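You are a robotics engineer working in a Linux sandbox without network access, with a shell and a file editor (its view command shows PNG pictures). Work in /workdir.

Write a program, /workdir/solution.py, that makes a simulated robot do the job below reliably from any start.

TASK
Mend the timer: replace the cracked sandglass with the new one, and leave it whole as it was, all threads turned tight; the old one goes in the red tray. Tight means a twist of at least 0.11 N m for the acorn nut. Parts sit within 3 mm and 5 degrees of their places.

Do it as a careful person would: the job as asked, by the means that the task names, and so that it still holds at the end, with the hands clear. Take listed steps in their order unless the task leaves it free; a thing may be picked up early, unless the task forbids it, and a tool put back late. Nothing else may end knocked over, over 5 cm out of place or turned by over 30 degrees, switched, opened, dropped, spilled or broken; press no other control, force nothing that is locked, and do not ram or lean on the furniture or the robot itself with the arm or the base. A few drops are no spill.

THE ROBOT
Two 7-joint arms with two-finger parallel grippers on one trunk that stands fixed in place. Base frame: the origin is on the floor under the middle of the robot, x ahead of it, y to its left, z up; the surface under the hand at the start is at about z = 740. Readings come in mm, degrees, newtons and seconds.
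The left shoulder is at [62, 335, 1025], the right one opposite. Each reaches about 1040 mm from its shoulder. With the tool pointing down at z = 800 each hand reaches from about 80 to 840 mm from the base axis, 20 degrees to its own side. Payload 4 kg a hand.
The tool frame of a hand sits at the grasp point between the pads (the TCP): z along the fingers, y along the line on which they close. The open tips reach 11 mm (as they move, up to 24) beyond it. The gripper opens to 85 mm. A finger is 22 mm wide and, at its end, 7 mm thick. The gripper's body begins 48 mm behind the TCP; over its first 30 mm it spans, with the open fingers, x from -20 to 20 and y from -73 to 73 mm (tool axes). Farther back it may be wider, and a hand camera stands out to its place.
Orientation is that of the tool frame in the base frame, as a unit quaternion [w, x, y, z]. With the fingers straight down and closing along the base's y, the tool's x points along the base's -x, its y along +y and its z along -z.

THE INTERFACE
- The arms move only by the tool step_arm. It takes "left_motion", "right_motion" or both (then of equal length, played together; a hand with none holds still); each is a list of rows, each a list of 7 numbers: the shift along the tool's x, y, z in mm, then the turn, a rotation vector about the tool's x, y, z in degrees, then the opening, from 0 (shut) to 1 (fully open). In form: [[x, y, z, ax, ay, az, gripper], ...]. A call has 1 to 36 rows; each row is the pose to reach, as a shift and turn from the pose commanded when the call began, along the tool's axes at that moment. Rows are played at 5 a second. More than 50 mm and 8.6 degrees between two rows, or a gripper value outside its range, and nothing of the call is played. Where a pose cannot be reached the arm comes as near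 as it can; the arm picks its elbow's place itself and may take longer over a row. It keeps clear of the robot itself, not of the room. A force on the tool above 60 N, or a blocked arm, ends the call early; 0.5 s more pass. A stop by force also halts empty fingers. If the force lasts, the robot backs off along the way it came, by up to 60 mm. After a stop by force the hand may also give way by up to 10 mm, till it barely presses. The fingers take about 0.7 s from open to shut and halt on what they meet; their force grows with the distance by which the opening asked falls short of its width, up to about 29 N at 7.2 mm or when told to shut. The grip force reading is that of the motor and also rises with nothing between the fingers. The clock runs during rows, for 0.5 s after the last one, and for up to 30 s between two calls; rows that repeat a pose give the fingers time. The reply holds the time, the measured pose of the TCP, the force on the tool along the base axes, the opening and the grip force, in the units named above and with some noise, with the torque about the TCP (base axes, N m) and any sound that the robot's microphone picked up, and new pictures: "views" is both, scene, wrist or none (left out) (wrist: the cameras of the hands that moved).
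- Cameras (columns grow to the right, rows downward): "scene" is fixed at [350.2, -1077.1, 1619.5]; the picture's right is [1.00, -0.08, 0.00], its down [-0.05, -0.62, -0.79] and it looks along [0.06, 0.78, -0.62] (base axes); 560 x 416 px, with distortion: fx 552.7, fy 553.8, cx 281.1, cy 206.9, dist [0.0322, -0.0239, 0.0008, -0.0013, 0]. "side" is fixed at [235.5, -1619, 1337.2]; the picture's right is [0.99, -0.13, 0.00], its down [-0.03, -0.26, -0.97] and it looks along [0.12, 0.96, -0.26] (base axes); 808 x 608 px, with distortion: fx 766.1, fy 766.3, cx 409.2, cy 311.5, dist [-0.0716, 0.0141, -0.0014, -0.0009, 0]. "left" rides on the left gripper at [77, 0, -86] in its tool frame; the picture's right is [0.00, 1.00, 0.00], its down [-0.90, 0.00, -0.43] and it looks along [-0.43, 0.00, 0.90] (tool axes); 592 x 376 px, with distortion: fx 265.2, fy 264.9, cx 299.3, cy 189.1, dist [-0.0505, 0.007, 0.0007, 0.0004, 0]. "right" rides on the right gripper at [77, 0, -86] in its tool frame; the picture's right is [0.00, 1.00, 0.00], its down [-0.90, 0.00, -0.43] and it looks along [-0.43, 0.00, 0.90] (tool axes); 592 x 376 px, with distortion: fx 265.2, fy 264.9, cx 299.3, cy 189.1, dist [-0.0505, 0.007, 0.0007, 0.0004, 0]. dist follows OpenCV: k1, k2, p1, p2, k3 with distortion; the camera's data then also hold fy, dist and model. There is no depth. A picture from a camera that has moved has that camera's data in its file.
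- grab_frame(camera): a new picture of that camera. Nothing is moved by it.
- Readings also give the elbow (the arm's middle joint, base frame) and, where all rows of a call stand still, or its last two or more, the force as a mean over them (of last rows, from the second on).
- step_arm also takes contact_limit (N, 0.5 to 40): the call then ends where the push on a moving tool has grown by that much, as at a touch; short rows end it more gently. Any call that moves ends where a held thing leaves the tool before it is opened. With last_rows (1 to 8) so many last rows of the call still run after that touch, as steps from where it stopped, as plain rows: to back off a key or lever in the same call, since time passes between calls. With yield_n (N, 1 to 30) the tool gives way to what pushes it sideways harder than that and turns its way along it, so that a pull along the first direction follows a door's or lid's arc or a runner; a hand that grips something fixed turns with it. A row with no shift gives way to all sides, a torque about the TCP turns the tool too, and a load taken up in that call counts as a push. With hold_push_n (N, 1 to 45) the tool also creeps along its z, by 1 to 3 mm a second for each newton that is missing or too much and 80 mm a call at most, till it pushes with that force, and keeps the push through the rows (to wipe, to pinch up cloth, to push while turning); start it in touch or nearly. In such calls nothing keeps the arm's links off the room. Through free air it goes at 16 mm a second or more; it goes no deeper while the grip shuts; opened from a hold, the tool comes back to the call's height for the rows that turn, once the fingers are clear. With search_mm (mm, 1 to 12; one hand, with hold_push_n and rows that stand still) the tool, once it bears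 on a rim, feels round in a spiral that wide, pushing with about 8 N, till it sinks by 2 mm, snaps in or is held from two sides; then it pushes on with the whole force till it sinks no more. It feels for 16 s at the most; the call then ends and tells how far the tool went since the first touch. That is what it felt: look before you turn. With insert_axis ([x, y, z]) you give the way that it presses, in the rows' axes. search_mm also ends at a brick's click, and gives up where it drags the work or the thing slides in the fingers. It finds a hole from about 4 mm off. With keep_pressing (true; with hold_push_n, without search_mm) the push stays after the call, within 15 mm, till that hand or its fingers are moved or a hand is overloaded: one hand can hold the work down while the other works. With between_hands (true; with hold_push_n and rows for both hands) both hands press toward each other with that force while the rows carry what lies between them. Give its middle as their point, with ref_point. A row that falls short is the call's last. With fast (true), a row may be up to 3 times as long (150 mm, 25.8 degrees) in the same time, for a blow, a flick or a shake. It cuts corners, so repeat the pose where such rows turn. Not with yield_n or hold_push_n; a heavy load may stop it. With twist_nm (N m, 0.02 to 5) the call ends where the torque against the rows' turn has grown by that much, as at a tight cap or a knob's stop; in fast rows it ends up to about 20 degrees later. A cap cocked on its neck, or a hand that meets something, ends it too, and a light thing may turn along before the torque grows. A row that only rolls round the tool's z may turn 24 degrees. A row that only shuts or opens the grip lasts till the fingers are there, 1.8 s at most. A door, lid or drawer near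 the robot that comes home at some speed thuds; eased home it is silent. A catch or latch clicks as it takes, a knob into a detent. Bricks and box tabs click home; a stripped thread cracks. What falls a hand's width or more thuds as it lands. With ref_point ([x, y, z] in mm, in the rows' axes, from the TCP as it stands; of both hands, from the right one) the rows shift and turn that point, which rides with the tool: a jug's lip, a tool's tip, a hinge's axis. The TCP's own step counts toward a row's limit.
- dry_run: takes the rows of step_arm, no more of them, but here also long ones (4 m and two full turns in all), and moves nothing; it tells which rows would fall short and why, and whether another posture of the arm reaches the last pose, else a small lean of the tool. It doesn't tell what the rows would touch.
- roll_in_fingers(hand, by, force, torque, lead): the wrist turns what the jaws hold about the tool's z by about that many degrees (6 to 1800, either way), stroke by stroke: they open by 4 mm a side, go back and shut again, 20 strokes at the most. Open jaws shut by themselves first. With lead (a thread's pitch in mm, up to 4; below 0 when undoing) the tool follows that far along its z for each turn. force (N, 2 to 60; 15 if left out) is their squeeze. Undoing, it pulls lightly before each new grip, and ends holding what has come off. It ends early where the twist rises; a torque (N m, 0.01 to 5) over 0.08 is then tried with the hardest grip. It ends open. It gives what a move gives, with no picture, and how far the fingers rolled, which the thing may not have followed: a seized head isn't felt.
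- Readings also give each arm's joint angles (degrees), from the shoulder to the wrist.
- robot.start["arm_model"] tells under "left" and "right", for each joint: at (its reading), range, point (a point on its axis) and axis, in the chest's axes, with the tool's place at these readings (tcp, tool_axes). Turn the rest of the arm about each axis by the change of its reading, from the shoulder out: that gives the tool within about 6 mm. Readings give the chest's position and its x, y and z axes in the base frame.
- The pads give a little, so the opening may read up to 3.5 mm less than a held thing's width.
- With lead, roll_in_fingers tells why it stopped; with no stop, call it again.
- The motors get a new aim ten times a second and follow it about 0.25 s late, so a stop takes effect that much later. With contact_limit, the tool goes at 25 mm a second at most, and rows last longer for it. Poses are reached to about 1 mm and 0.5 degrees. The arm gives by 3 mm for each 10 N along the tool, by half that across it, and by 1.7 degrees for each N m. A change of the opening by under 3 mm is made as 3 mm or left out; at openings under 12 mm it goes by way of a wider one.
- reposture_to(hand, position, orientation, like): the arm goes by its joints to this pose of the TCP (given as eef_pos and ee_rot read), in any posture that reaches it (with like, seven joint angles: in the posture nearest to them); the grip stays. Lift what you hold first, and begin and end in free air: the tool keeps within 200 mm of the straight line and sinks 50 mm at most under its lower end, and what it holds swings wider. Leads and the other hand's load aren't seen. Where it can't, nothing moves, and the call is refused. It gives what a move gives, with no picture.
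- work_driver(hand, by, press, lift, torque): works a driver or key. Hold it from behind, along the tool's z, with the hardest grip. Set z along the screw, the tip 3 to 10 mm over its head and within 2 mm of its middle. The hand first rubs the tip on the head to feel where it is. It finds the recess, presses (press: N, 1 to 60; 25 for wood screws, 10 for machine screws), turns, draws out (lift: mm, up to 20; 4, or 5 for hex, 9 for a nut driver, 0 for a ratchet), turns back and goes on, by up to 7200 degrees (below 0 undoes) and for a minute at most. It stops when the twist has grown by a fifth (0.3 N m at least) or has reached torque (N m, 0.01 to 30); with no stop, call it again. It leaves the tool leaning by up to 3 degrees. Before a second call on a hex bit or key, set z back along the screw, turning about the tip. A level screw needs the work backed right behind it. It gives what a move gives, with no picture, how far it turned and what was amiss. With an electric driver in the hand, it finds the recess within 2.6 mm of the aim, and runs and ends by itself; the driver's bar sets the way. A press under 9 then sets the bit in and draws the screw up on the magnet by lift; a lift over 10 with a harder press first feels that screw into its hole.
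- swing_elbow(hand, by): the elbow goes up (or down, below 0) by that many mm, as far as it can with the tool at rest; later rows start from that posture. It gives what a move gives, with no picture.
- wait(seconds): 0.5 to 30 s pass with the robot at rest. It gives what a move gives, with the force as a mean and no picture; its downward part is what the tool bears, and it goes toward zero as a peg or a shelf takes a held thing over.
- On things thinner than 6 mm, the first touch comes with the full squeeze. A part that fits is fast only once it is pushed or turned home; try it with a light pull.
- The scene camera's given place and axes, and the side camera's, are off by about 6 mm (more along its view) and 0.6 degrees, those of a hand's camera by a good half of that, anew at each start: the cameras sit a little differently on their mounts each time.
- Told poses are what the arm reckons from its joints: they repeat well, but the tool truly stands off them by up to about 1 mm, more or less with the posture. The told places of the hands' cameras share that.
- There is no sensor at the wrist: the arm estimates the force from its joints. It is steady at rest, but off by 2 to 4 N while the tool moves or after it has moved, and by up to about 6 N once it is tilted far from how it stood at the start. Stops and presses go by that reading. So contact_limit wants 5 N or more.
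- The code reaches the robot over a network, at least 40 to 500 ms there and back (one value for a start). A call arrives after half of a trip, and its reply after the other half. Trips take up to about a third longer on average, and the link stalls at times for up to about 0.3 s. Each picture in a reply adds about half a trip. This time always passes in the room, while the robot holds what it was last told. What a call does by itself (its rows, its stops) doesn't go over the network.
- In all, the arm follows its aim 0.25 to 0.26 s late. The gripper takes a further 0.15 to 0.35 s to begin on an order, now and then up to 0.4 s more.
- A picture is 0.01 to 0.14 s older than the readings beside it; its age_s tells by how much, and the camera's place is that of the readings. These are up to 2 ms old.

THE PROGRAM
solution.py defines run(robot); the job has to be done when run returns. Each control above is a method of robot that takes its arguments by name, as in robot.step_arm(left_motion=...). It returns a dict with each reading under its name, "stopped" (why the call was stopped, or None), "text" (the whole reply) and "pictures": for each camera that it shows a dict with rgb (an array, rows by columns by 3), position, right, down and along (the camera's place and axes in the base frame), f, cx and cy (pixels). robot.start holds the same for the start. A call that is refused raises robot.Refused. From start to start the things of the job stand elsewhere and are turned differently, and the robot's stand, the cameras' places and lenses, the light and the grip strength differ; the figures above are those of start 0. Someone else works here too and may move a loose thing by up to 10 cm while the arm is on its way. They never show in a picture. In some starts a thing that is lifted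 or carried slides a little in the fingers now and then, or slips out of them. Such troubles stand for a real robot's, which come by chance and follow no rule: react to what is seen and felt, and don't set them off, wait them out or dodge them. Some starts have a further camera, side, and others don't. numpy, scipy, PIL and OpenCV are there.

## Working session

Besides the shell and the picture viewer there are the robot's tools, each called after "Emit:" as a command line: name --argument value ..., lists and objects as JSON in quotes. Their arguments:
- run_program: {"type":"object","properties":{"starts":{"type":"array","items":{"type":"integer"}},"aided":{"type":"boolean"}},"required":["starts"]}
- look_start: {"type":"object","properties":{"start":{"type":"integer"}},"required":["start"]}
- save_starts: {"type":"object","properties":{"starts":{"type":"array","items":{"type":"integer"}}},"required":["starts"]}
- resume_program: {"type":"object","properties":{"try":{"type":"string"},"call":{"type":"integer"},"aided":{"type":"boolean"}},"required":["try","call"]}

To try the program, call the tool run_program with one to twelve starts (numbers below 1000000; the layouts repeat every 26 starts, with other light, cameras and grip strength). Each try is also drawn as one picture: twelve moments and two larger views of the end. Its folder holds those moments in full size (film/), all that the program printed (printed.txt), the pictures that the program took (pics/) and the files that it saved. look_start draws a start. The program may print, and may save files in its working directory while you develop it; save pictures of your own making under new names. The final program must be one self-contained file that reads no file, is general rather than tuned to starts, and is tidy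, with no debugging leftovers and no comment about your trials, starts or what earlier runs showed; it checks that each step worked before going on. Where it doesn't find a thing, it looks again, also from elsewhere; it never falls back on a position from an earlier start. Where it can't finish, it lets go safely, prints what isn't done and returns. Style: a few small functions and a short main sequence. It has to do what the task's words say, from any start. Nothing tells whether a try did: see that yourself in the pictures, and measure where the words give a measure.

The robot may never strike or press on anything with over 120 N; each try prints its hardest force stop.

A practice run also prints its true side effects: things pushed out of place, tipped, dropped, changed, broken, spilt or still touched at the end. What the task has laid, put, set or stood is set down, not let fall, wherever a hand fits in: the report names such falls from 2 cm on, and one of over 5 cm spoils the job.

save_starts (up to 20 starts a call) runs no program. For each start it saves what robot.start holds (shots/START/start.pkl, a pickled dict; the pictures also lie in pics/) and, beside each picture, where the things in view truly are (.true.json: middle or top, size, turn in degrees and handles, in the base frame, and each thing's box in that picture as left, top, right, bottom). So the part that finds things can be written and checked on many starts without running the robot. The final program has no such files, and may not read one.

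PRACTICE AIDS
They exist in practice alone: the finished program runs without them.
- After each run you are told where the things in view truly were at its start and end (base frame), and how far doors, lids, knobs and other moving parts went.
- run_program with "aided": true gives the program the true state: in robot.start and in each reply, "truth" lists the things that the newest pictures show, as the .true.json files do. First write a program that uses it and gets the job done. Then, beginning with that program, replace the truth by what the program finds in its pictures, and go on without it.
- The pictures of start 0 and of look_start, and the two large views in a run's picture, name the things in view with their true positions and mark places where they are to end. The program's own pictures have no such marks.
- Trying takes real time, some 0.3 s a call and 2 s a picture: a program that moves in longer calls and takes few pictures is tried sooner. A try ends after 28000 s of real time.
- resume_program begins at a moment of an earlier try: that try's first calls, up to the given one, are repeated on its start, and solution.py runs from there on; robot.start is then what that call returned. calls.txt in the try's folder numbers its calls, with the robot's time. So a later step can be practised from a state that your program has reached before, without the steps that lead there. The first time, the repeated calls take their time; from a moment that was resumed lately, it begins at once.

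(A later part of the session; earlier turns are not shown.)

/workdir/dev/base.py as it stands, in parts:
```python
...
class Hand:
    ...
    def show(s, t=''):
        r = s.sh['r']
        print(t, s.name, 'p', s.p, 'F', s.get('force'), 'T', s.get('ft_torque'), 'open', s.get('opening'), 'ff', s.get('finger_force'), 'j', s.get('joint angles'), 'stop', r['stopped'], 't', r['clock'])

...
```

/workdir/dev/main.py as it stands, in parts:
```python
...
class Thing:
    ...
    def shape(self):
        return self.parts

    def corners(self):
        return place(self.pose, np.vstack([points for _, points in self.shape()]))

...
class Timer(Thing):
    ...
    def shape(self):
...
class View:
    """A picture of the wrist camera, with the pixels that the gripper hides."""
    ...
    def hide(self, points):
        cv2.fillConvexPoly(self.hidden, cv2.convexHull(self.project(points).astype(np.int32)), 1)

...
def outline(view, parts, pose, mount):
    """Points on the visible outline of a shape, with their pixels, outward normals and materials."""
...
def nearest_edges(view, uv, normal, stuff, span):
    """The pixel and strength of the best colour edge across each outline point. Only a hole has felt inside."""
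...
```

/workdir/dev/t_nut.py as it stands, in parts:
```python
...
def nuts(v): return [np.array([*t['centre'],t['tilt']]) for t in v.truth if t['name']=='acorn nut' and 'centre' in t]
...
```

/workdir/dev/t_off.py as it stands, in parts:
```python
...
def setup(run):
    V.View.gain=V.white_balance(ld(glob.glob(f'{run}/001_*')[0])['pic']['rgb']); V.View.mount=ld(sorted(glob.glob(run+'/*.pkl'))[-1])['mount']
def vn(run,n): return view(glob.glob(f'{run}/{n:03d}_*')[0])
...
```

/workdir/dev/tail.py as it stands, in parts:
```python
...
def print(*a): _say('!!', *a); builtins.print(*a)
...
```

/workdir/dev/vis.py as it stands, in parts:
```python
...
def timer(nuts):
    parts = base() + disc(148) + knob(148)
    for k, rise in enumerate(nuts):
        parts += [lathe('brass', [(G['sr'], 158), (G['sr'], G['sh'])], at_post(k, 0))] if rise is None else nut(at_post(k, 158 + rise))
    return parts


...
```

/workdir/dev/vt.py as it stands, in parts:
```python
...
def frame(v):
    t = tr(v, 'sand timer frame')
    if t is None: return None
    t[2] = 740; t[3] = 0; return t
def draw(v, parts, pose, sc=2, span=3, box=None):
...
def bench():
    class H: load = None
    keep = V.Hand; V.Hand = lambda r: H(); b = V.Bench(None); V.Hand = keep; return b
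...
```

```bash
cd /workdir; cat runs/015_start24/log.txt | grep -v zfit | cut -c1-200 | sed -n 150,260p
```

```text
888  find timer 3 0 >0.30 0.5s True [710.6 197.1 739.9   0.    0.   -9.7] m 0.76 err [ 0.6 -0.9 -0.1] tilt 0 dyaw 0.3
888  #95 spot timer [710.6 197.1 739.9  -9.7] m 0.88 err [ 0.6 -0.9 -0.1] tilt 0 dyaw 0.3 hand [ 441.   380.2 1130.4] 83 0 j3 48.7
895  #96 held acorn nut [ 0.8  0.2 21.1] [943.5  -0.1   0.5] m 0.63 err [ 1.6 -1.7 -3. ] tilt 1
895  #96 spot timer [710.6 197.9 739.8 -10.1] m 0.88 err [ 0.6 -0.1 -0.2] tilt 0 dyaw -0.1 hand [709.7 195.7 964.6] 309 0 j3 71.8
899  #97 held acorn nut [ 0.8  0.2 20.6] [930.9   0.1  -0.1] m 0.83 err [ 1.6 -2.  -2.6] tilt 0
899  #97 spot timer [710.5 197.3 739.5 -10.2] m 0.90 err [ 0.5 -0.7 -0.5] tilt 0 dyaw -0.2 hand [720.8 246.2 951.5] 305 -0 j3 72.8
900  #98 held acorn nut [ 0.8  0.2 21.1] [919.8   0.1  -0.1] m 0.77 err [ 1.6 -1.3 -2.7] tilt 0
900  #98 spot timer [710.4 197.3 739.3 -10.7] m 0.87 err [ 0.4 -0.7 -0.7] tilt 0 dyaw -0.7 hand [720.8 246.9 940.9] 305 -0 j3 72.6
910  #99 held acorn nut [ 0.7  0.2 19.3] [913.1   0.1   0.8] m 0.88 err [ 0.7  0.9 -0.4] tilt 0
918  #100 spot timer [712.1 199.4 739.2 -11.6] m 0.91 err [-0.9 -0.6 -0.8] tilt 0 dyaw -0.6 hand [721.3 246.4 930. ] 324 0 j3 43.5
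936  #101 spot timer [712.1 200.7 739.2 -12.2] m 0.83 err [ 0.1 -0.3 -0.8] tilt 0 dyaw -1.2 hand [722.3 248.8 926.6] 323 -0 j3 37.8
953  #102 spot timer [712.1 200.5 739.3 -12.2] m 0.89 err [ 0.1 -0.5 -0.7] tilt 0 dyaw -1.2 hand [722.6 249.8 927.4] 323 0 j3 47.8
971  #103 spot timer [712.2 201.  739.3 -12.5] m 0.84 err [ 0.2  0.  -0.7] tilt 0 dyaw -0.5 hand [723.  248.6 926.6] 323 0 j3 38.0
988  #104 spot timer [712.2 201.9 739.2 -13. ] m 0.83 err [-0.8 -0.1 -0.8] tilt 0 dyaw -1.0 hand [723.3 249.6 924. ] 323 0 j3 40.0
1006  #105 spot timer [712.3 202.5 739.2 -13.5] m 0.84 err [-0.7 -0.5 -0.8] tilt 0 dyaw -0.5 hand [723.8 250.7 923.8] 323 -0 j3 44.7
1021  #106 spot timer [712.4 202.9 739.  -13.7] m 0.79 err [-0.6 -0.1 -1. ] tilt 0 dyaw -0.7 hand [723.7 251.4 922.3] 323 -0 j3 46.4
1042    stop [723.4, 251.9, 922.2] [-0.8, -0.2, -1.9] the twist at the wrist rose to the torque asked for 167.0
1045  #107 spot timer [712.3 203.6 739.8 -12.9] m 0.83 err [-0.7  0.6 -0.2] tilt 0 dyaw 0.1 hand [723.8 251.9 965.2] 199 -0 j3 22.5
1045 == screw_on 1297
1050  #108 spot acorn nut [ 507.6  231.9  750.5 -133.7] m 0.88 err [0.6 0.9 0. ] tilt 0 hand [507.6 230.8 965.3] 60 -0 j3 -9.8
1050   room acorn nut 60 0 -> 5
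1050  take acorn nut wrist 60 lean 0 lies False
1059  find acorn nut 1 0 >0.75 0.2s True [ 442.3  267.9  750.5    0.     0.  -133.7] m 0.94 err [0.3 0.9 0. ] tilt 0
1059  #109 spot acorn nut [ 442.3  267.9  750.5 -133.7] m 0.07 err [0.3 0.9 0. ] tilt 0 hand [507.8 231.8 815. ] 60 0 j3 -7.3
1059 !! screw_on: the acorn nut has moved
1074  find acorn nut 1 0 >0.75 0.2s True [ 442.1  266.6  750.5    0.     0.  -133.7] m 0.77 err [ 0.1 -0.4  0. ] tilt 0
1074  #110 spot acorn nut [ 442.1  266.6  750.5 -133.7] m 0.63 err [ 0.1 -0.4  0. ] tilt 0 hand [442.2 268.4 965.1] 300 0 j3 24.8
1074   room acorn nut 300 0 -> 5
1074  take acorn nut wrist 300 lean 0 lies False
1084  #111 spot acorn nut [ 441.8  266.8  750.5 -133.7] m 0.96 err [-0.2 -0.2  0. ] tilt 0 hand [441.6 267.6 815.5] 300 0 j3 20.9
1090  #112 held acorn nut [-0.2 -0.5 15.1] [750.5   0.    0. ] m 0.89 err [-0.7 -0.1  0. ] tilt 0
1093    stop [442.5, 266.9, 787.9] [0.3, -0.6, -2.8] stopped in row 10 (left hand): the held thing left the tool; the commanded pose is now the measured one 
1093 !! screw_on: the acorn nut slipped out of the fingers
1109  #113 spot acorn nut [ 441.8  266.3  750.5 -133.7] m 0.89 err [-0.2 -0.7  0. ] tilt 0 hand [441.9 266.5 964. ] 300 0 j3 29.2
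1109   room acorn nut 300 0 -> 5
1109  take acorn nut wrist 300 lean 0 lies False
1118  #114 spot acorn nut [ 442.   266.3  750.5 -133.7] m 0.93 err [ 0.  -0.7  0. ] tilt 0 hand [441.3 265.2 815.2] 300 -0 j3 22.7
1124  #115 held acorn nut [ 0.3 -0.4 15.1] [750.5   0.    0. ] m 0.93 err [-0.5  0.3  0. ] tilt 0
1134  #116 held acorn nut [ 0.3 -0.4 14.8] [950.2   0.4  -0.3] m 0.88 err [-0.3 -0.3  0.7] tilt 1
1134  #116 spot timer [713.  203.7 739.7 -13.1] m 0.68 err [-0.   0.7 -0.3] tilt 0 dyaw -0.1 hand [712.2 203.6 965. ] 303 0 j3 25.7
1138  #117 held acorn nut [ 0.3 -0.4 15.7] [929.9   0.2   0. ] m 0.89 err [ 0.1 -0.7 -0.6] tilt 0
1138  #117 spot timer [712.4 203.6 740.  -13.5] m 0.76 err [-0.6  0.6  0. ] tilt 0 dyaw -0.5 hand [665.5 189.1 945.6] 305 0 j3 26.4
1140  #118 held acorn nut [ 0.3 -0.4 13.8] [921.9  -0.4  -0.2] m 0.88 err [-0.4  0.1  0.4] tilt 0
1140  #118 spot timer [712.8 203.3 740.2 -13.4] m 0.71 err [-0.2  0.3  0.2] tilt 0 dyaw -0.4 hand [665.2 189.9 935.7] 305 -0 j3 26.3
1144    stop [665.0, 188.3, 929.5] [-0.5, -0.7, -0.1] stopped in row 10 (left hand): the force on the tool changed by as much as was asked; the commanded pose now l 
1149  #119 held acorn nut [ 0.3 -0.4 15.1] [913.4   0.5  -0.2] m 0.90 err [ 0.4  0.2 -0.1] tilt 0
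1157  #120 spot timer [712.6 203.  739.9 -13.4] m 0.85 err [-0.4  0.  -0.1] tilt 0 dyaw -0.4 hand [664.6 188.9 926.2] 323 -0 j3 57.4
1173  #121 spot timer [712.6 202.8 740.2 -13.4] m 0.84 err [-0.4 -0.2  0.2] tilt 0 dyaw -0.4 hand [665.3 188.4 928.8] 323 0 j3 59.4
1190  #122 spot timer [712.5 203.  740.1 -13.4] m 0.87 err [-0.5 -0.   0.1] tilt 0 dyaw -0.4 hand [665.  188.4 927.4] 323 -0 j3 63.5
1205  #123 spot timer [712.5 202.7 740.2 -13.4] m 0.80 err [-0.5 -0.3  0.2] tilt 0 dyaw -0.4 hand [664.2 188.6 926.6] 323 0 j3 59.8
1219  #124 spot timer [712.5 203.2 740.2 -13.5] m 0.83 err [-0.5  0.2  0.2] tilt 0 dyaw -0.5 hand [664.7 188.4 925.9] 323 0 j3 63.5
1236  #125 spot timer [711.6 203.4 740.2 -14.5] m 0.80 err [-0.4  0.4  0.2] tilt 0 dyaw 0.5 hand [664.5 189.1 924.4] 323 -0 j3 57.8
1253  #126 spot timer [711.1 203.  740.3 -14.5] m 0.77 err [ 0.1 -0.   0.3] tilt 0 dyaw -0.5 hand [663.2 189.5 923.6] 323 0 j3 57.8
1272    stop [662.6, 189.5, 923.8] [0.5, -0.9, -0.5] the twist at the wrist rose to the torque asked for 172.0
1275  #127 spot timer [711.2 203.3 740.2 -14.3] m 0.83 err [0.2 0.3 0.2] tilt 0 dyaw -0.3 hand [661.8 189.8 965.4] 201 0 j3 27.7
1275 == screw_on 1558
1280  #128 spot acorn nut [ 484.5   52.3  750.5 -157.7] m 0.81 err [0.5 0.3 0. ] tilt 0 hand [484.5  52.  965.3] 67 -0 j3 -7.6
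1280   room acorn nut 67 0 -> 7
1280  take acorn nut wrist 67 lean 0 lies False
1289  #129 spot acorn nut [ 484.2   52.2  750.5 -157.7] m 0.87 err [0.2 0.2 0. ] tilt 0 hand [484.9  52.7 815.7] 67 -0 j3 -7.7
1296  #130 held acorn nut [-0.3 -0.2 14.9] [750.5   0.    0. ] m 0.95 err [0.4 0.3 0. ] tilt 0
1310  #131 held acorn nut [-0.3 -0.2 15.4] [950.2   0.4   0. ] m 0.86 err [ 0.6  0.4 -0.3] tilt 1
1310  #131 spot timer [711.1 203.5 739.8 -14.3] m 0.70 err [ 0.1  0.5 -0.2] tilt 0 dyaw -0.3 hand [710.7 203.7 965.6] 303 -0 j3 45.6
1312    SHORT [746.9 168.5] 965.0 291.7732727863573 None at [736.  177.9 964.4] 292 -0 [13.5, 69.0, 43.6, 1.8, -42.9, 109.5, -123.8]
1314    SHORT [747.  168.9] 945.6938369622465 291.69747972318464 -0.009175538810525685 at [739.7 173.6 954.1] 292 -0 [13.6, 69.9, 43.5, 1.3, -43.0, 108.7, -124.3]
1314  #132 held acorn nut [-0.3 -0.2 15.6] [938.5  -0.1  -0. ] m 0.95 err [-0.3 -0.7 -0. ] tilt 0
1314  find timer 1 0 >0.62 0.9s False
1314  #132 spot timer [711.3 203.4 739.9 -14.5] m 0.52 err [ 0.3  0.4 -0.1] tilt 0 dyaw -0.5 hand [739.7 173.6 954.1] 305 -0 j3 43.5
1316  #133 held acorn nut [-0.3 -0.2 14.7] [920.5  -0.2  -0. ] m 0.92 err [ 0.5 -0.3 -0. ] tilt 0
1316  #133 spot timer [711.5 203.2 739.9 -14.3] m 0.61 err [ 0.5  0.2 -0.1] tilt 0 dyaw -0.3 hand [745.4 169.  935.2] 305 0 j3 44.3
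1327  #134 held acorn nut [-0.3 -0.2 14.9] [913.2   0.8   0.3] m 0.90 err [ 1.4 -0.2 -0.3] tilt 0
1336  #135 spot timer [710.9 202.8 740.3 -14.3] m 0.66 err [-0.1 -0.2  0.3] tilt 0 dyaw -0.3 hand [747.1 169.5 924.3] 323 0 j3 117.3
1355  #136 spot timer [710.7 201.9 740.5 -14.9] m 0.65 err [-0.3 -0.1  0.5] tilt 0 dyaw 0.1 hand [746.3 168.5 928.4] 323 0 j3 129.5
1373  #137 spot timer [710.3 200.4 740.6 -16.4] m 0.64 err [0.3 0.4 0.6] tilt 0 dyaw -0.4 hand [745.5 166.2 926.9] 323 -0 j3 128.3
1391  #138 spot timer [710.5 200.6 740.5 -16. ] m 0.66 err [0.5 0.6 0.5] tilt 0 dyaw -0.0 hand [745.1 164.8 927.3] 324 0 j3 126.0
1407  #139 spot timer [710.1 199.9 740.4 -16.6] m 0.65 err [ 0.1 -0.1  0.4] tilt 0 dyaw -0.6 hand [744.5 164.8 926.7] 324 0 j3 123.7
1425  #140 spot timer [709.6 199.7 740.4 -16.8] m 0.66 err [-0.4 -0.3  0.4] tilt 0 dyaw 0.2 hand [744.6 163.9 925.9] 323 0 j3 127.5
1444  #141 spot timer [710.6 199.  740.1 -16.6] m 0.68 err [0.6 0.  0.1] tilt 0 dyaw 0.4 hand [743.2 162.8 925. ] 323 -0 j3 104.0
1464    stop [746.1, 162.1, 923.8] [-1.0, -0.6, -0.1] the twist at the wrist rose to the torque asked for 177.0
1467    SHORT None 965.0 None None at [744.7 162.8 944.4] 186 -1 [15.5, 70.8, 85.4, 1.9, -84.6, 107.9, -19.1]
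1467  #142 spot timer [711.5 198.7 740.3 -16.6] m 0.79 err [-0.5  0.7  0.3] tilt 0 dyaw -0.6 hand [744.7 162.8 944.4] 199 -1 j3 85.4
1467 == return_timer 1824
1469    SHORT None 965.0 None None at [742.7 163.4 953.7] 186 -1 [15.4, 70.0, 85.2, 1.8, -84.5, 108.5, -19.1]
1471  #143 spot timer [711.8 198.6 740.8 -16.4] m 0.69 err [-0.2  0.6  0.8] tilt 0 dyaw -0.4 hand [711.6 198.5 964.7] 180 -1 j3 85.6
1474  #144 spot timer [711.6 198.5 740.4 -16.3] m 0.74 err [-0.4  0.5  0.4] tilt 0 dyaw -0.3 hand [711.7 198.  965.3] 205 -0 j3 84.5
1474   room timer 205 0 -> 15
1474  take timer wrist 205 lean 0 lies False
1482  #145 held timer [  1.1   0.3 185.7] [740.5   0.    0.2] m 0.79 err [-0.3  0.7  0.5] tilt 0 dyaw -0.4
1487  #146 held timer [  2.    0.8 186. ] [779.2  -0.1  -0.6] m 0.82 err [-0.   0.2  0.2] tilt 1 dyaw -0.1
1493    stop [738.9, 185.6, 927.1] [1.3, -0.7, -8.6] stopped in row 14 (left hand): the force on the tool changed by as much as was asked; the commanded pose now l 
1497 == let_go 1896
1509 !! The timer is mended.
```

```bash
cd /workdir; grep -c "find timer 1" runs/015_*/log.txt; cat runs/015_start44/log.txt | grep -v zfit | cut -c1-200 | sed -n 8,50p; cat dev/vt.py dev/t_off.py
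```

```text
runs/015_start0/log.txt:26
runs/015_start1/log.txt:0
runs/015_start10/log.txt:0
runs/015_start2/log.txt:2
runs/015_start24/log.txt:5
runs/015_start3/log.txt:0
runs/015_start30/log.txt:8
runs/015_start44/log.txt:13
runs/015_start57/log.txt:16
runs/015_start58/log.txt:4
runs/015_start7/log.txt:8
runs/015_start8/log.txt:3
50 mount [-1.4 -2.4 -2.8 -0.5  5.3 -0.3] 0.57
50 == find_parts 47
50  find tray 3 0 >0.30 0.2s True [ 539.3 -145.9  740.     0.     0.   -75.8] m 0.95 err [ 1.3 -0.9  0. ] tilt 0
50  find new sandglass 3 0 >0.30 2.6s True [424.3 370.8 764.7  90.    0.  255.9] m 0.67 err [ 1.5  0.3 -0.3] tilt 90
50 == stand_new_glass 49
57  #9 spot new sandglass [424.4 370.8 764.7 256.6] m 0.59 err [ 1.4 -0.2 -0.3] tilt 90 hand [346.7 389.5 965.5] 214 0 j3 38.2
57   room new sandglass 340 0 -> -5
57   room new sandglass 160 0 -> 30
57   room new sandglass 340 30.0 -> -5
57   room new sandglass 160 30.0 -> -24
57  take new sandglass wrist 160 lean 0 lies True
67  find new sandglass 1 0 >0.56 1.4s False
67  #10 spot new sandglass [423.8 371.6 764.5 256.6] m 0.46 err [ 0.8  0.6 -0.5] tilt 90 hand [348.4 388.4 817.6] 155 -0 j3 26.8
76  #11 held new sandglass [75.9 -1.1  1.3] [766.2  91.1   0. ] m 0.42 err [-0.5  1.5  0.5] tilt 90
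91  #12 held new sandglass [76.8 -0.4  5. ] [801.1  88.6   1.2] m 0.46 err [-0.1  2.  -1. ] tilt 88
97    stop [504.8, 640.5, 767.5] [1.4, 0.9, -0.2] stopped in row 15 (left hand): the force on the tool changed by as much as was asked; the commanded pose now l 
105  #13 spot new sandglass [540.7 571.6 765.4 207.4] m 0.64 err [0.8 1.2 0.4] tilt 90 hand [504.2 642.6 964.3] 142 0 j3 42.3
105   room new sandglass 271 0 -> 12
105   room new sandglass 91 0 -> 13
105   room new sandglass 271 30.0 -> 12
105   room new sandglass 91 30.0 -> -24
105  take new sandglass wrist 271 lean 30.0 lies True
117  #14 spot new sandglass [540.9 571.1 765.1 207.5] m 0.77 err [1.  0.7 0.1] tilt 90 hand [504.9 639.7 818.4] 263 30 j3 50.2
124  #15 held new sandglass [-66.    0.1  45.1] [762.5  88.8  -0.2] m 0.70 err [ 1.4  0.  -1.7] tilt 90
130    stop [505.0, 640.8, 926.8] [0.6, 0.1, -0.6] stopped in row 8 (left hand): the held thing left the tool; the commanded pose is now the measured one 
130 !! stand_new_glass: the new sandglass slipped out of the fingers
145  find new sandglass 1 0 >0.55 0.2s True [509.4 637.  765.4   0.    0.  207.2] m 0.95 err [ 0.4  0.  -0.6] tilt 0
145  #16 spot new sandglass [509.4 637.  765.4 207.2] m 0.03 err [ 0.4  0.  -0.6] tilt 0 hand [506.5 638.7 963.3] 142 -0 j3 16.8
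145   room new sandglass 143 0 -> 26
145 == draw_timer_near 130
145 == unscrew 130
151  #17 spot timer [628.2 153.2 739.9  50.6] m 0.67 err [ 1.2 -0.8 -0.1] tilt 0 dyaw -0.4 hand [592.1 185.2 964.8] 36 0 j3 -23.4
153  #18 spot timer [628.3 153.5 739.8  50.5] m 0.74 err [ 1.3 -0.5 -0.2] tilt 0 dyaw -0.5 hand [589.5 185.3 946.3] 37 0 j3 -23.3
155  #19 spot timer [628.2 153.4 739.8  50.4] m 0.67 err [ 1.2 -0.6 -0.2] tilt 0 dyaw -0.6 hand [589.4 184.7 922.5] 36 0 j3 -23.3
173  #20 spot timer [627.6 153.3 739.8  50.7] m 0.74 err [ 0.6 -0.7 -0.2] tilt 0 dyaw -0.3 hand [590.  185.3 924.6] 36 -0 j3 -71.4
189  #21 spot timer [627.5 153.4 739.7  50.6] m 0.75 err [ 0.5 -0.6 -0.3] tilt 0 dyaw -0.4 hand [588.8 185.  925.7] 36 0 j3 -68.5
206  #22 spot timer [627.2 153.2 740.   50.8] m 0.77 err [ 0.2 -0.8  0. ] tilt 0 dyaw -0.2 hand [589.5 185.7 925.7] 36 0 j3 -70.1
223  #23 spot timer [626.7 153.1 739.9  51.1] m 0.75 err [ 0.7 -0.9 -0.1] tilt 0 dyaw 0.1 hand [589.1 184.5 926.5] 36 -0 j3 -70.7
239  #24 spot timer [626.7 153.  739.8  51.4] m 0.74 err [ 0.7 -0.  -0.2] tilt 0 dyaw 0.4 hand [588.2 185.9 927.7] 36 0 j3 -74.1
256  #25 spot timer [626.  152.8 740.   52. ] m 0.73 err [ 1.  -0.2  0. ] tilt 0 dyaw -0.0 hand [587.7 183.7 928.4] 36 0 j3 -69.0
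272  #26 spot timer [625.8 152.2 740.   52.5] m 0.76 err [ 0.8 -0.8  0. ] tilt 0 dyaw -0.5 hand [586.7 183.6 928.1] 37 -0 j3 -72.5
293  #27 held acorn nut [ 0.1  0.  13.4] [791.7  -0.    0. ] m 0.95 err [ 1.7 -0.8  1.2] tilt 1
299    stop [532.6, -12.2, 765.6] [0.1, 0.8, 1.1] stopped in row 12 (left hand): the force on the tool changed by as much as was asked; the commanded pose now l 
import sys, glob, pickle, time, json, numpy as np, cv2
sys.path.insert(0, '/workdir/dev')
import main as V
from scipy.spatial.transform import Rotation as Rot
np.set_printoptions(precision=2, suppress=True, linewidth=200)
def ld(f): return pickle.load(open(f, 'rb'))
def view(f):
    d = ld(f); v = V.View(d['pic'], d['p'], Rot.from_matrix(d['R']), float(d.get('opening', 85))); v.truth = d.get('truth', []); v.f = f; v.tcp = d['p']; v.axes = d['R']; v.d = d; return v
def tr(v, name, near=None):
    c = [t for t in (v.truth if hasattr(v, 'truth') else v) if t['name'] == name and 'centre' in t]
    if not c: return None
    t = c[0] if near is None else min(c, key=lambda t: np.linalg.norm(np.array(t['centre'][:2]) - near[:2]))
    return np.array([*t['centre'], t['tilt'], 0, t['yaw']], float)
def frame(v):
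    t = tr(v, 'sand timer frame')
    if t is None: return None
    t[2] = 740; t[3] = 0; return t
def draw(v, parts, pose, sc=2, span=3, box=None):
    im = np.clip(255 * (v.rgb[..., ::-1] / 255) ** 0.75, 0, 255).astype(np.uint8)
    im = cv2.resize(im, None, fx=sc, fy=sc, interpolation=cv2.INTER_CUBIC)
    cs, _ = cv2.findContours(cv2.resize(v.hidden, None, fx=sc, fy=sc), cv2.RETR_LIST, cv2.CHAIN_APPROX_SIMPLE); cv2.drawContours(im, cs, -1, (255, 0, 255))
    if pose is not None:
        P, uv, n, part = V.outline(v, parts, pose, V.View.mount)
        if len(uv):
            e, w = V.nearest_edges(v, uv, n, part, span)
            for p, q, s in zip(uv, e, w):
                a = tuple(int(c) for c in (p + .5) * sc); b = tuple(int(c) for c in (q + .5) * sc)
                cv2.line(im, a, b, (0, 0, 255)); cv2.circle(im, a, 1 if sc > 1 else 0, (255, 255, 0) if np.linalg.norm(p - q) < 1.2 and s > .5 else (0, 0, 255), -1)
    if box is not None: x, y, w, h = [int(k * sc) for k in box]; im = im[y:y + h, x:x + w]
    return im
def show(ims, cols):
    ims = list(ims)
    while len(ims) % cols: ims.append(ims[0] * 0)
    cv2.imwrite('/tmp/m.png', np.vstack([np.hstack(ims[i:i + cols]) for i in range(0, len(ims), cols)]))
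def gain(run):
    V.View.gain = V.white_balance(cv2.imread(run + '/pics/000_left.png')[..., ::-1]); V.View.mount = np.zeros(6)
def calib(run, verbose=False):
    gain(run)
    fs = sorted(glob.glob(run + '/*_cal.pkl')) or sorted(glob.glob(run + '/c[0-3].pkl'))
    if not fs: return None, None
    vs = [view(f) for f in fs]; F = frame(vs[0])
    pose, q = V.fit(vs, bench().timer.shape(), F, [5, 5, 0, 0, 0, 5], (16, 12, 8, 5, 3, 3), True)
    if verbose: print(run, 'mount', V.View.mount, 'err', pose - F, 'q %.2f' % q)
    return vs, pose
def bench():
    class H: load = None
    keep = V.Hand; V.Hand = lambda r: H(); b = V.Bench(None); V.Hand = keep; return b
def loadrun(run, pat):
    gain(run); vs = [view(f) for f in sorted(glob.glob(run + '/' + pat))]
    return vs
import sys; sys.path.insert(0,'/workdir/dev')
from vt import *
def setup(run):
    V.View.gain=V.white_balance(ld(glob.glob(f'{run}/001_*')[0])['pic']['rgb']); V.View.mount=ld(sorted(glob.glob(run+'/*.pkl'))[-1])['mount']
def vn(run,n): return view(glob.glob(f'{run}/{n:03d}_*')[0])
def m(vs,t): return V.fit(vs,t.shape(),t.pose,np.zeros(6),(3,))[1]
if __name__=='__main__':
  for run in sorted(glob.glob('/workdir/runs/011_*')+glob.glob('/workdir/runs/012_*')):
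    setup(run); mount=V.View.mount; V.View.mount=np.zeros(6)
    vs=[vn(run,n) for n in (1,2,3)]; b=bench(); T=sum((v.truth for v in vs),[]); t0=time.time()
    ok=b.search(b.timer,vs); F=tr(T,'sand timer frame'); print(run[-11:],'timer',ok and ((b.timer.pose-F)[:2],round(m(vs,b.timer),2)),end=' ')
    b.timer.pose=np.r_[F[:2],740,0,0,F[5]]; V.View.mount=mount
    ok=b.search(b.tray,vs); print('tray',ok and ((b.tray.pose-tr(T,'red tray'))[:2],round(m(vs,b.tray),2)),end=' ')
    ok=b.search(b.new,vs); G=tr(T,'new sandglass'); print('new',ok and (V.place(b.new.pose,[0,0,39])-G[:3],b.new.pose[3]-G[3],round(m(vs,b.new),2)),'%.1fs'%(time.time()-t0))
```

```bash
cd /workdir; diff dev/main_v3.py dev/main.py | grep -n -A6 -B6 "groups" | head -40; cat > /tmp/a.py <<'EOF'
import sys; sys.path.insert(0,'/workdir/dev')
from t_off import *
ims=[]
run='/workdir/runs/015_start58'; setup(run); b=bench()
for n in (9,10,45,46):
    v=vn(run,n); b.new.pose=np.array([413,208.8,765.5,90,0,269.6]); 
    P,uv,nn,st=V.outline(v,b.new.shape(),b.new.pose,V.View.mount); e,w=V.nearest_edges(v,uv,nn,st,3); hit=w*(np.linalg.norm(e-uv,axis=1)<1.2)
    print(n,{s:(int((st==s).sum()),round(hit[st==s].mean(),2)) for s in set(st)})
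    ims.append(draw(v,b.new.shape(),b.new.pose,sc=1))
run='/workdir/runs/015_start24'; setup(run)
for n in (72,73):
    v=vn(run,n); b=bench(); b.old.home=None; b.new.home=b.new.seat
    for k in b.nuts: k.home=None
    b.timer.pose=frame(v)
    nut=b.nuts[0]; nut.pose=v.d['load'][1]; v.hide(nut.corners())
    P,uv,nn,st=V.outline(v,b.timer.shape(),b.timer.pose,V.View.mount); e,w=V.nearest_edges(v,uv,nn,st,3); hit=w*(np.linalg.norm(e-uv,axis=1)<1.2)
    print(n,{s:(int((st==s).sum()),round(hit[st==s].mean(),2)) for s in set(st)})
    ims.append(draw(v,b.timer.shape(),b.timer.pose,sc=1))
show(ims,2)
EOF
OMP_NUM_THREADS=1 python3 /tmp/a.py
```

```text
15->         return point + (self.width < 30) * lean / SLANT * np.r_[-(12 if self.lies() else 5) * unit(yaw), 2.5]
16-128c133
17-<     name, colour, radius = 'acorn nut', 'brass', 10.5
18----
19->     name, colour, radius, distinct = 'acorn nut', 'brass', 10.5, SURE
20-317,318c322,323
21:<     groups = [hit[stuff == s] for s in set(stuff)] if strict else [hit]
22:<     return pose, min(group.sum() / (len(group) + 2) for group in groups if len(group) > 4)
23----
24:>     groups = [hit[stuff == s] for s, _ in parts if s] if strict else [hit]
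25:>     return pose, min(group.sum() / (len(group) + 2) for group in groups)
26-333a339,349
27-> def depth_in(area):
28->     return CELL * cv2.distanceTransform(np.uint8(area), cv2.DIST_L2, 5)
29-> 
30-> 
31-> def from_table_edge(felt):
9 {np.str_('cork'): (51, np.float64(0.62)), np.str_('blue'): (85, np.float64(0.8))}
10 {np.str_('cork'): (49, np.float64(0.18)), np.str_('blue'): (121, np.float64(0.45))}
45 {np.str_('cork'): (49, np.float64(0.24)), np.str_('blue'): (125, np.float64(0.41))}
46 {np.str_('cork'): (48, np.float64(0.07)), np.str_('blue'): (93, np.float64(0.25))}
72 {np.str_('wood'): (152, np.float64(0.97)), np.str_('brass'): (10, np.float64(1.0))}
73 {np.str_('wood'): (151, np.float64(0.94))}
```

View /tmp/m.png

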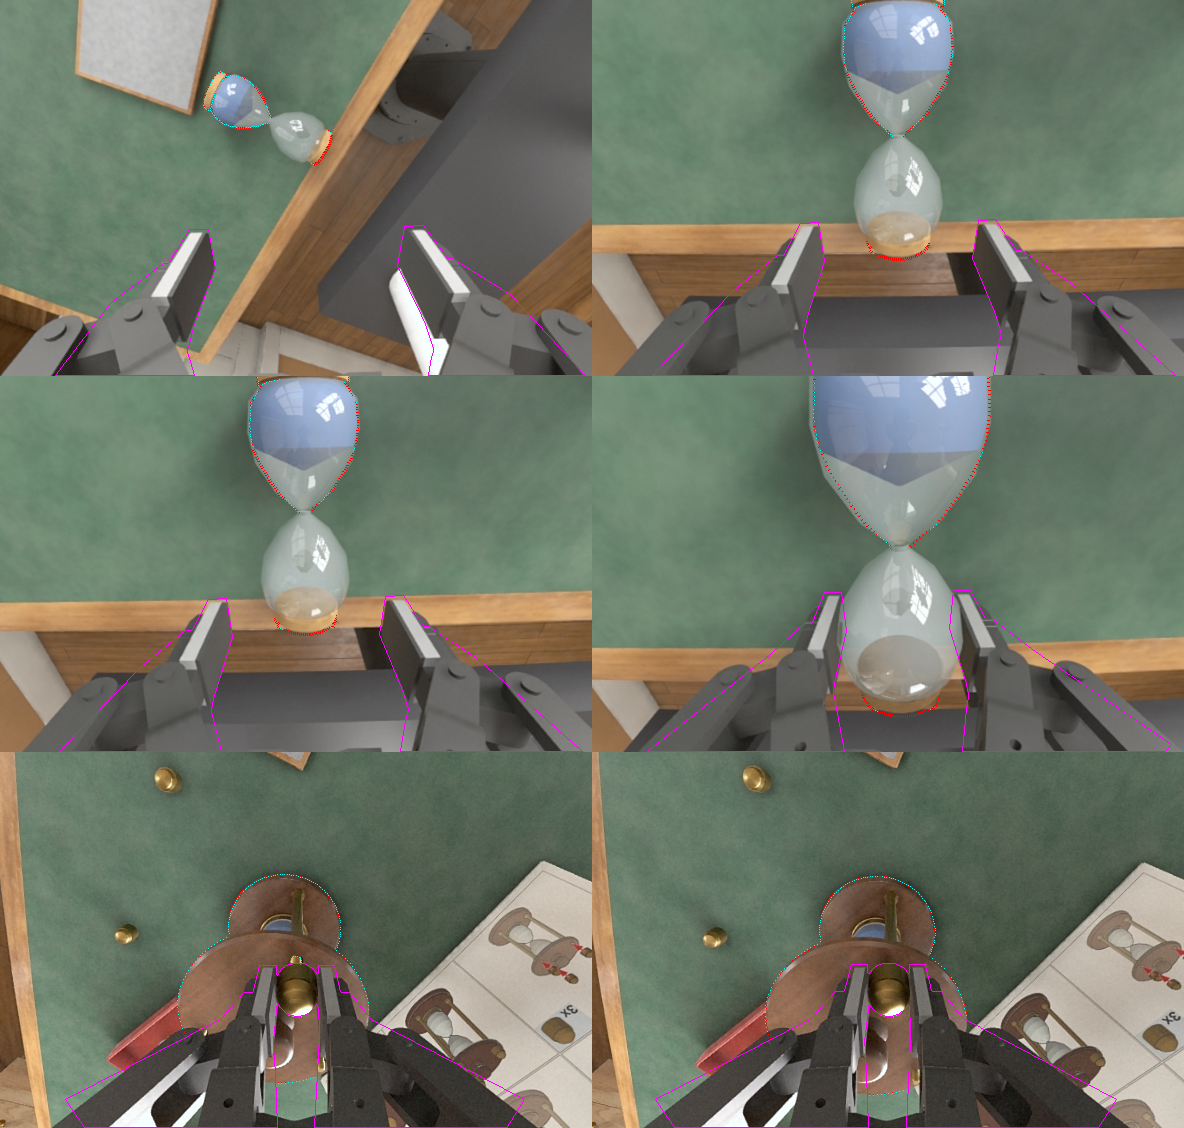

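```bash
cd /workdir; cat runs/015_start0/log.txt | grep -v zfit | cut -c1-190 | sed -n 18,75p
```

```text
65  #12 spot timer [345.4 -36.2 740.  -13.4] m 0.68 err [-0.6 -0.2  0. ] tilt 0 dyaw -0.4 hand [357.4  11.9 924.8] 36 -0 j3 -83.6
79  #13 spot timer [345.6 -36.1 739.9 -13.2] m 0.69 err [-0.4 -0.1 -0.1] tilt 0 dyaw -0.2 hand [357.7  12.6 924.9] 36 -0 j3 -84.8
92  #14 spot timer [345.5 -35.  740.  -13.2] m 0.71 err [-0.5  0.   0. ] tilt 0 dyaw -0.2 hand [357.7  13.1 926.5] 36 0 j3 -84.0
106  #15 spot timer [345.3 -34.9 739.9 -13.1] m 0.72 err [-0.7  0.1 -0.1] tilt 0 dyaw -0.1 hand [357.6  13.7 927.5] 36 -0 j3 -88.6
119  #16 spot timer [345.4 -35.6 740.  -13.3] m 0.74 err [-0.6  0.4  0. ] tilt 0 dyaw -0.3 hand [356.9  13.5 926.9] 36 0 j3 -85.7
132  #17 spot timer [345.7 -35.6 740.  -13.3] m 0.72 err [-0.3  0.4 -0. ] tilt 0 dyaw -0.3 hand [356.4  13.3 929. ] 36 0 j3 -87.0
145  #18 spot timer [345.5 -34.5 740.2 -13.2] m 0.72 err [-0.5  0.5  0.2] tilt 0 dyaw -0.2 hand [358.8  12.8 930. ] 36 -0 j3 -88.5
155 INJECT {'step': 'unscrew', 'what': 'nut', 'when': 'z>940 and d<60'} [357.2  14.9 952. ]
159    landed [('acorn nut', [383.0, -68.0, 909.0], 0), ('acorn nut', [358.0, 15.0, 915.0], 0), ('acorn nut', [299.0, -48.0, 909.0], 0)]
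159 !! unscrew: injected slip
176  #20 spot timer [346.5 -33.8 740.2 -13.7] m 0.75 err [-0.5  0.2  0.2] tilt 0 dyaw -0.7 hand [356.8  13.4 964.8] 36 -0 j3 -38.9
177  #21 spot timer [346.4 -33.6 740.2 -13.7] m 0.74 err [-0.6  0.4  0.2] tilt 0 dyaw -0.7 hand [358.   14.7 950.6] 36 -0 j3 -38.3
178  #22 spot timer [346.6 -33.6 740.2 -13.5] m 0.76 err [-0.4  0.4  0.2] tilt 0 dyaw -0.5 hand [358.4  15.1 929.3] 36 -0 j3 -37.6
190  find timer 1 0 >0.55 1.4s False
201  find timer 3 0 >0.30 3.2s True [389.5  54.5 740.5   0.    0.   22.4] m 0.34 err [ 0.5 -0.5  0.5] tilt 0 dyaw 0.4
201  #26 spot timer [389.5  54.5 740.5  22.4] m 0.05 err [ 0.5 -0.5  0.5] tilt 0 dyaw 0.4 hand [ 454.8  415.8 1130.3] 78 0 j3 -74.5
201 !! unscrew: the nut is not between the fingers
216  find timer 1 0 >0.55 1.4s False
227  find timer 3 0 >0.30 3.3s True [389.5  54.9 740.2   0.    0.   21.7] m 0.35 err [ 0.5 -0.1  0.2] tilt 0 dyaw -0.3
227  #30 spot timer [389.5  54.9 740.2  21.7] m 0.26 err [ 0.5 -0.1  0.2] tilt 0 dyaw -0.3 hand [ 490.   330.3 1131.1] 90 -0 j3 -8.0
234  find timer 1 0 >0.55 1.4s False
243  find timer 3 0 >0.30 3.3s True [389.   54.6 740.3   0.    0.   21.1] m 0.38 err [ 0.  -0.4  0.3] tilt 0 dyaw -0.9
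243  #34 spot timer [389.   54.6 740.3  21.1] m 0.26 err [ 0.  -0.4  0.3] tilt 0 dyaw -0.9 hand [ 526.   415.5 1130.2] 79 -0 j3 -5.8
250  find timer 1 0 >0.55 1.5s False
260  find timer 3 0 >0.30 3.3s True [389.   54.8 740.3   0.    0.   20.7] m 0.44 err [ 0.  -0.2  0.3] tilt 0 dyaw -1.3
260  #38 spot timer [389.   54.8 740.3  20.7] m 0.29 err [ 0.  -0.2  0.3] tilt 0 dyaw -1.3 hand [ 439.6  380.  1131.4] 83 0 j3 0.1
267  find timer 1 0 >0.55 1.5s False
278  find timer 3 0 >0.30 3.4s True [389.4  54.4 740.3   0.    0.   21. ] m 0.36 err [ 0.4 -0.6  0.3] tilt 0 dyaw -1.0
278  #42 spot timer [389.4  54.4 740.3  21. ] m 0.25 err [ 0.4 -0.6  0.3] tilt 0 dyaw -1.0 hand [ 526.2  344.4 1130.8] 88 0 j3 20.0
278 !! unscrew: the hand does not get to the acorn nut
293  find timer 1 0 >0.55 1.4s False
302  find timer 3 0 >0.30 3.4s True [389.1  54.4 740.5   0.    0.   23.3] m 0.48 err [ 0.1 -0.6  0.5] tilt 0 dyaw 1.3
302  #46 spot timer [389.1  54.4 740.5  23.3] m 0.28 err [ 0.1 -0.6  0.5] tilt 0 dyaw 1.3 hand [ 490.8  430.5 1130.5] 77 0 j3 -0.8
309  find timer 1 0 >0.55 1.4s False
309  #47 spot timer [389.   54.9 739.9  27.1] m 0.31 err [ 0.  -0.1 -0.1] tilt 0 dyaw 5.1 hand [367.2  99.7 964.6] 36 -0 j3 -29.6
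312  find timer 1 0 >0.55 1.5s False
323  find timer 3 0 >0.30 3.3s True [389.2  54.7 740.    0.    0.   22.3] m 0.35 err [ 0.2 -0.3 -0. ] tilt 0 dyaw 0.3
323  #51 spot timer [389.2  54.7 740.   22.3] m 0.27 err [ 0.2 -0.3 -0. ] tilt 0 dyaw 0.3 hand [ 454.2  345.2 1131. ] 88 0 j3 -2.3
323 !! unscrew: the hand does not get to the nut
338  find timer 1 0 >0.62 1.6s False
338  #52 spot timer [389.3  54.9 739.9  22.1] m 0.52 err [ 0.3 -0.1 -0.1] tilt 0 dyaw 0.1 hand [370.4 101.7 965.8] 36 0 j3 -32.0
340  find timer 1 0 >0.55 1.5s False
340  #53 spot timer [389.   54.8 739.7  21.9] m 0.45 err [ 0.  -0.2 -0.3] tilt 0 dyaw -0.1 hand [370.  100.8 944.6] 36 0 j3 -31.6
343  find timer 1 0 >0.55 1.5s False
343  #54 spot timer [389.1  55.1 740.1  21.9] m 0.44 err [0.1 0.1 0.1] tilt 0 dyaw -0.1 hand [370.2 101.7 922.9] 36 0 j3 -31.0
357  find timer 1 0 >0.55 1.6s False
357  #55 spot timer [389.   55.1 739.9  22. ] m 0.45 err [-0.   0.1 -0.1] tilt 0 dyaw 0.0 hand [371.7 101.7 923.7] 36 0 j3 -100.7
371  find timer 1 0 >0.59 1.4s False
371  #56 spot timer [389.3  55.6 739.8  21.5] m 0.49 err [ 0.3 -0.4 -0.2] tilt 0 dyaw -0.5 hand [370.3 101.9 924.7] 36 -0 j3 -100.7
386  find timer 1 0 >0.60 1.5s False
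386  #57 spot timer [389.2  55.5 739.9  21.6] m 0.50 err [ 0.2 -0.5 -0.1] tilt 0 dyaw -0.4 hand [371.  101.8 925.5] 36 -0 j3 -101.0
398  find timer 1 0 >0.62 1.3s False
398  #58 spot timer [389.2  56.  740.   21.5] m 0.52 err [ 0.2 -0.  -0. ] tilt 0 dyaw -0.5 hand [371.3 102.2 926. ] 36 0 j3 -101.0
413  find timer 1 0 >0.62 1.3s False
413  #59 spot timer [389.8  56.2 740.   21. ] m 0.52 err [-0.2  0.2 -0. ] tilt 0 dyaw -0.0 hand [371.7 102.2 927.9] 36 -0 j3 -100.9
427  find timer 1 0 >0.65 1.4s False
427  #60 spot timer [390.1  57.2 739.7  20.6] m 0.55 err [ 0.1  0.2 -0.3] tilt 0 dyaw -0.4 hand [372.7 102.6 928.5] 36 0 j3 -101.2
441  find timer 1 0 >0.59 1.3s False
```

```bash
cd /workdir; cat runs/015_start1/log.txt | grep -v zfit | cut -c1-190 | sed -n 22,40p; cat runs/015_start1/log.txt | grep -A5 "take" | cut -c1-190 | head -14; echo; cat runs/015_start10/log.txt | grep -v zfit | cut -c1-190 | sed -n '/INJECT/,$p' | grep -v room | head -24
```

```text
120  #16 spot timer [536.1  80.1 739.9   0.1] m 0.76 err [ 1.1  0.1 -0.1] tilt 0 dyaw 0.1 hand [535.8 130.2 926.9] 36 -0 j3 -73.2
133  #17 spot timer [536.1  80.5 739.8   0.2] m 0.72 err [ 0.1  0.5 -0.2] tilt 0 dyaw 0.2 hand [535.8 129.6 929.2] 36 0 j3 -73.4
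147  #18 spot timer [536.   80.5 739.8   0.5] m 0.73 err [ 1.   0.5 -0.2] tilt 0 dyaw 0.5 hand [536.1 129.9 929.3] 36 -0 j3 -73.4
156 INJECT {'step': 'unscrew', 'what': 'nut', 'when': '62<d<100'} [503.4  22.1 965. ]
160    SOUND ['heard: thud']
162    landed [('acorn nut', [579.0, 57.0, 909.0], 0), ('acorn nut', [514.0, -4.0, 750.0], 120), ('acorn nut', [492.0, 56.0, 909.0], 0)]
162 !! unscrew: injected slip
171  find acorn nut 1 158 >0.55 0.8s True [540.6 262.2 908.5  90.    0.  223. ] m 0.66 err [-38.7 205.6  -0.5] tilt 0
175  find acorn nut 1 0 >0.75 0.2s True [515.2  -2.9 750.5  90.    0.  281.5] m 0.93 err [0.7 1.  0.5] tilt 120
175  #20 spot acorn nut [515.2  -2.9 750.5 281.5] m 0.27 err [0.7 1.  0.5] tilt 120 hand [496.6   2.2 965.4] 100 0 j3 -20.4
177  #21 spot acorn nut [516.2  -3.2 750.5 282. ] m 0.94 err [1.7 0.7 0.5] tilt 120 hand [514.4  -2.6 965.2] 112 0 j3 -17.0
177   room acorn nut 48 0 -> -23
177   room acorn nut 138 0 -> -23
177   room acorn nut 228 0 -> -23
177   room acorn nut 318 0 -> -23
177   room acorn nut 48 30.0 -> -7
177   room acorn nut 138 30.0 -> -10
177   room acorn nut 228 30.0 -> -26
177   room acorn nut 318 30.0 -> -44
177  take acorn nut wrist 48 lean 30.0 lies True
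183    stop [504.1, -8.2, 911.6] [-0.4, -2.6, 0.4] stopped in row 3 (left hand): the force on the tool changed by as much as was asked; the commanded pose now li 
183 !! unscrew: something is in the way to the acorn nut
195  #22 spot acorn nut [516.   -3.2 750.5 281.8] m 0.94 err [1.5 0.7 0.5] tilt 120 hand [516.7  -3.3 964.6] 113 -0 j3 -18.1
195   room acorn nut 48 0 -> -23
195   room acorn nut 138 0 -> -23
--
195  take acorn nut wrist 48 lean 30.0 lies True
201    stop [502.7, -8.6, 909.3] [-0.5, -2.0, 1.9] stopped in row 3 (left hand): the force on the tool changed by as much as was asked; the commanded pose now li 
201 !! unscrew: something is in the way to the acorn nut
213  #23 spot acorn nut [516.1  -2.8 750.5 281.3] m 0.94 err [1.6 1.1 0.5] tilt 120 hand [514.6  -3.7 965.6] 112 0 j3 -18.9
213   room acorn nut 47 0 -> -23
213   room acorn nut 137 0 -> -23
--

176 INJECT {'step': 'unscrew', 'what': 'nut', 'when': 'd<45'} [566.2 -11.9 964.2]
180    landed [('acorn nut', [623.0, 34.0, 909.0], 0), ('acorn nut', [538.0, 53.0, 909.0], 0), ('acorn nut', [568.0, -13.0, 909.0], 0)]
180 !! unscrew: injected slip
190  find acorn nut 1 158 >0.55 0.8s False
195  find acorn nut 1 0 >0.75 0.9s False
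205  find acorn nut 3 0 >0.30 1.9s True [487.8 159.  750.5  90.    0.  177.9] m 0.53 err [ -50.1  106.5 -158.5] tilt 0
205  #23 spot acorn nut [487.8 159.  750.5 177.9] m 0.04 err [ -50.1  106.5 -158.5] tilt 0 hand [ 454.8  415.3 1129.5] 78 -0 j3 -3.0
213  find acorn nut 1 0 >0.75 0.9s False
213  #24 spot acorn nut [488.3 160.8 750.5 177.3] m 0.48 err [ -49.6  108.3 -158.5] tilt 0 hand [487.3 160.  964.9] 300 -0 j3 19.8
213  take acorn nut wrist 199 lean 0 lies True
224  find acorn nut 1 0 >0.75 0.9s False
224  #25 spot acorn nut [491.2 158.5 750.5 173.3] m 0.48 err [ -46.7  106.  -158.5] tilt 0 hand [487.7 160.  815.3] 199 -0 j3 -2.5
229    stop [490.7, 157.8, 771.0] [-1.2, -0.9, 2.0] stopped in row 11 (left hand): the force on the tool changed by as much as was asked; the commanded pose now l 
231 !! unscrew: the fingers did not close on the part
244  find acorn nut 1 0 >0.75 0.8s False
244  #26 spot acorn nut [488.4 157.4 750.5 172.7] m 0.44 err [ -49.5  104.9 -158.5] tilt 0 hand [490.9 158.8 965.1] 300 0 j3 24.9
244  take acorn nut wrist 195 lean 0 lies True
255  find acorn nut 1 0 >0.75 0.9s False
255  #27 spot acorn nut [491.2 154.6 750.5 168.4] m 0.36 err [ -46.7  102.1 -158.5] tilt 0 hand [488.4 157.  815.2] 195 -0 j3 1.1
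260    stop [491.3, 153.9, 770.8] [-1.1, 1.5, 1.4] stopped in row 12 (left hand): the force on the tool changed by as much as was asked; the commanded pose now l 
262 !! unscrew: the fingers did not close on the part
274  find acorn nut 1 0 >0.75 0.8s False
291  find acorn nut 3 0 >0.30 1.7s True [384.4 183.1 750.5  90.    0.  155.3] m 0.55 err [-153.4  130.5 -158.5] tilt 0
291  #31 spot acorn nut [384.4 183.1 750.5 155.3] m 0.24 err [-153.4  130.5 -158.5] tilt 0 hand [ 490.6  329.4 1129.6] 90 0 j3 -12.5
```

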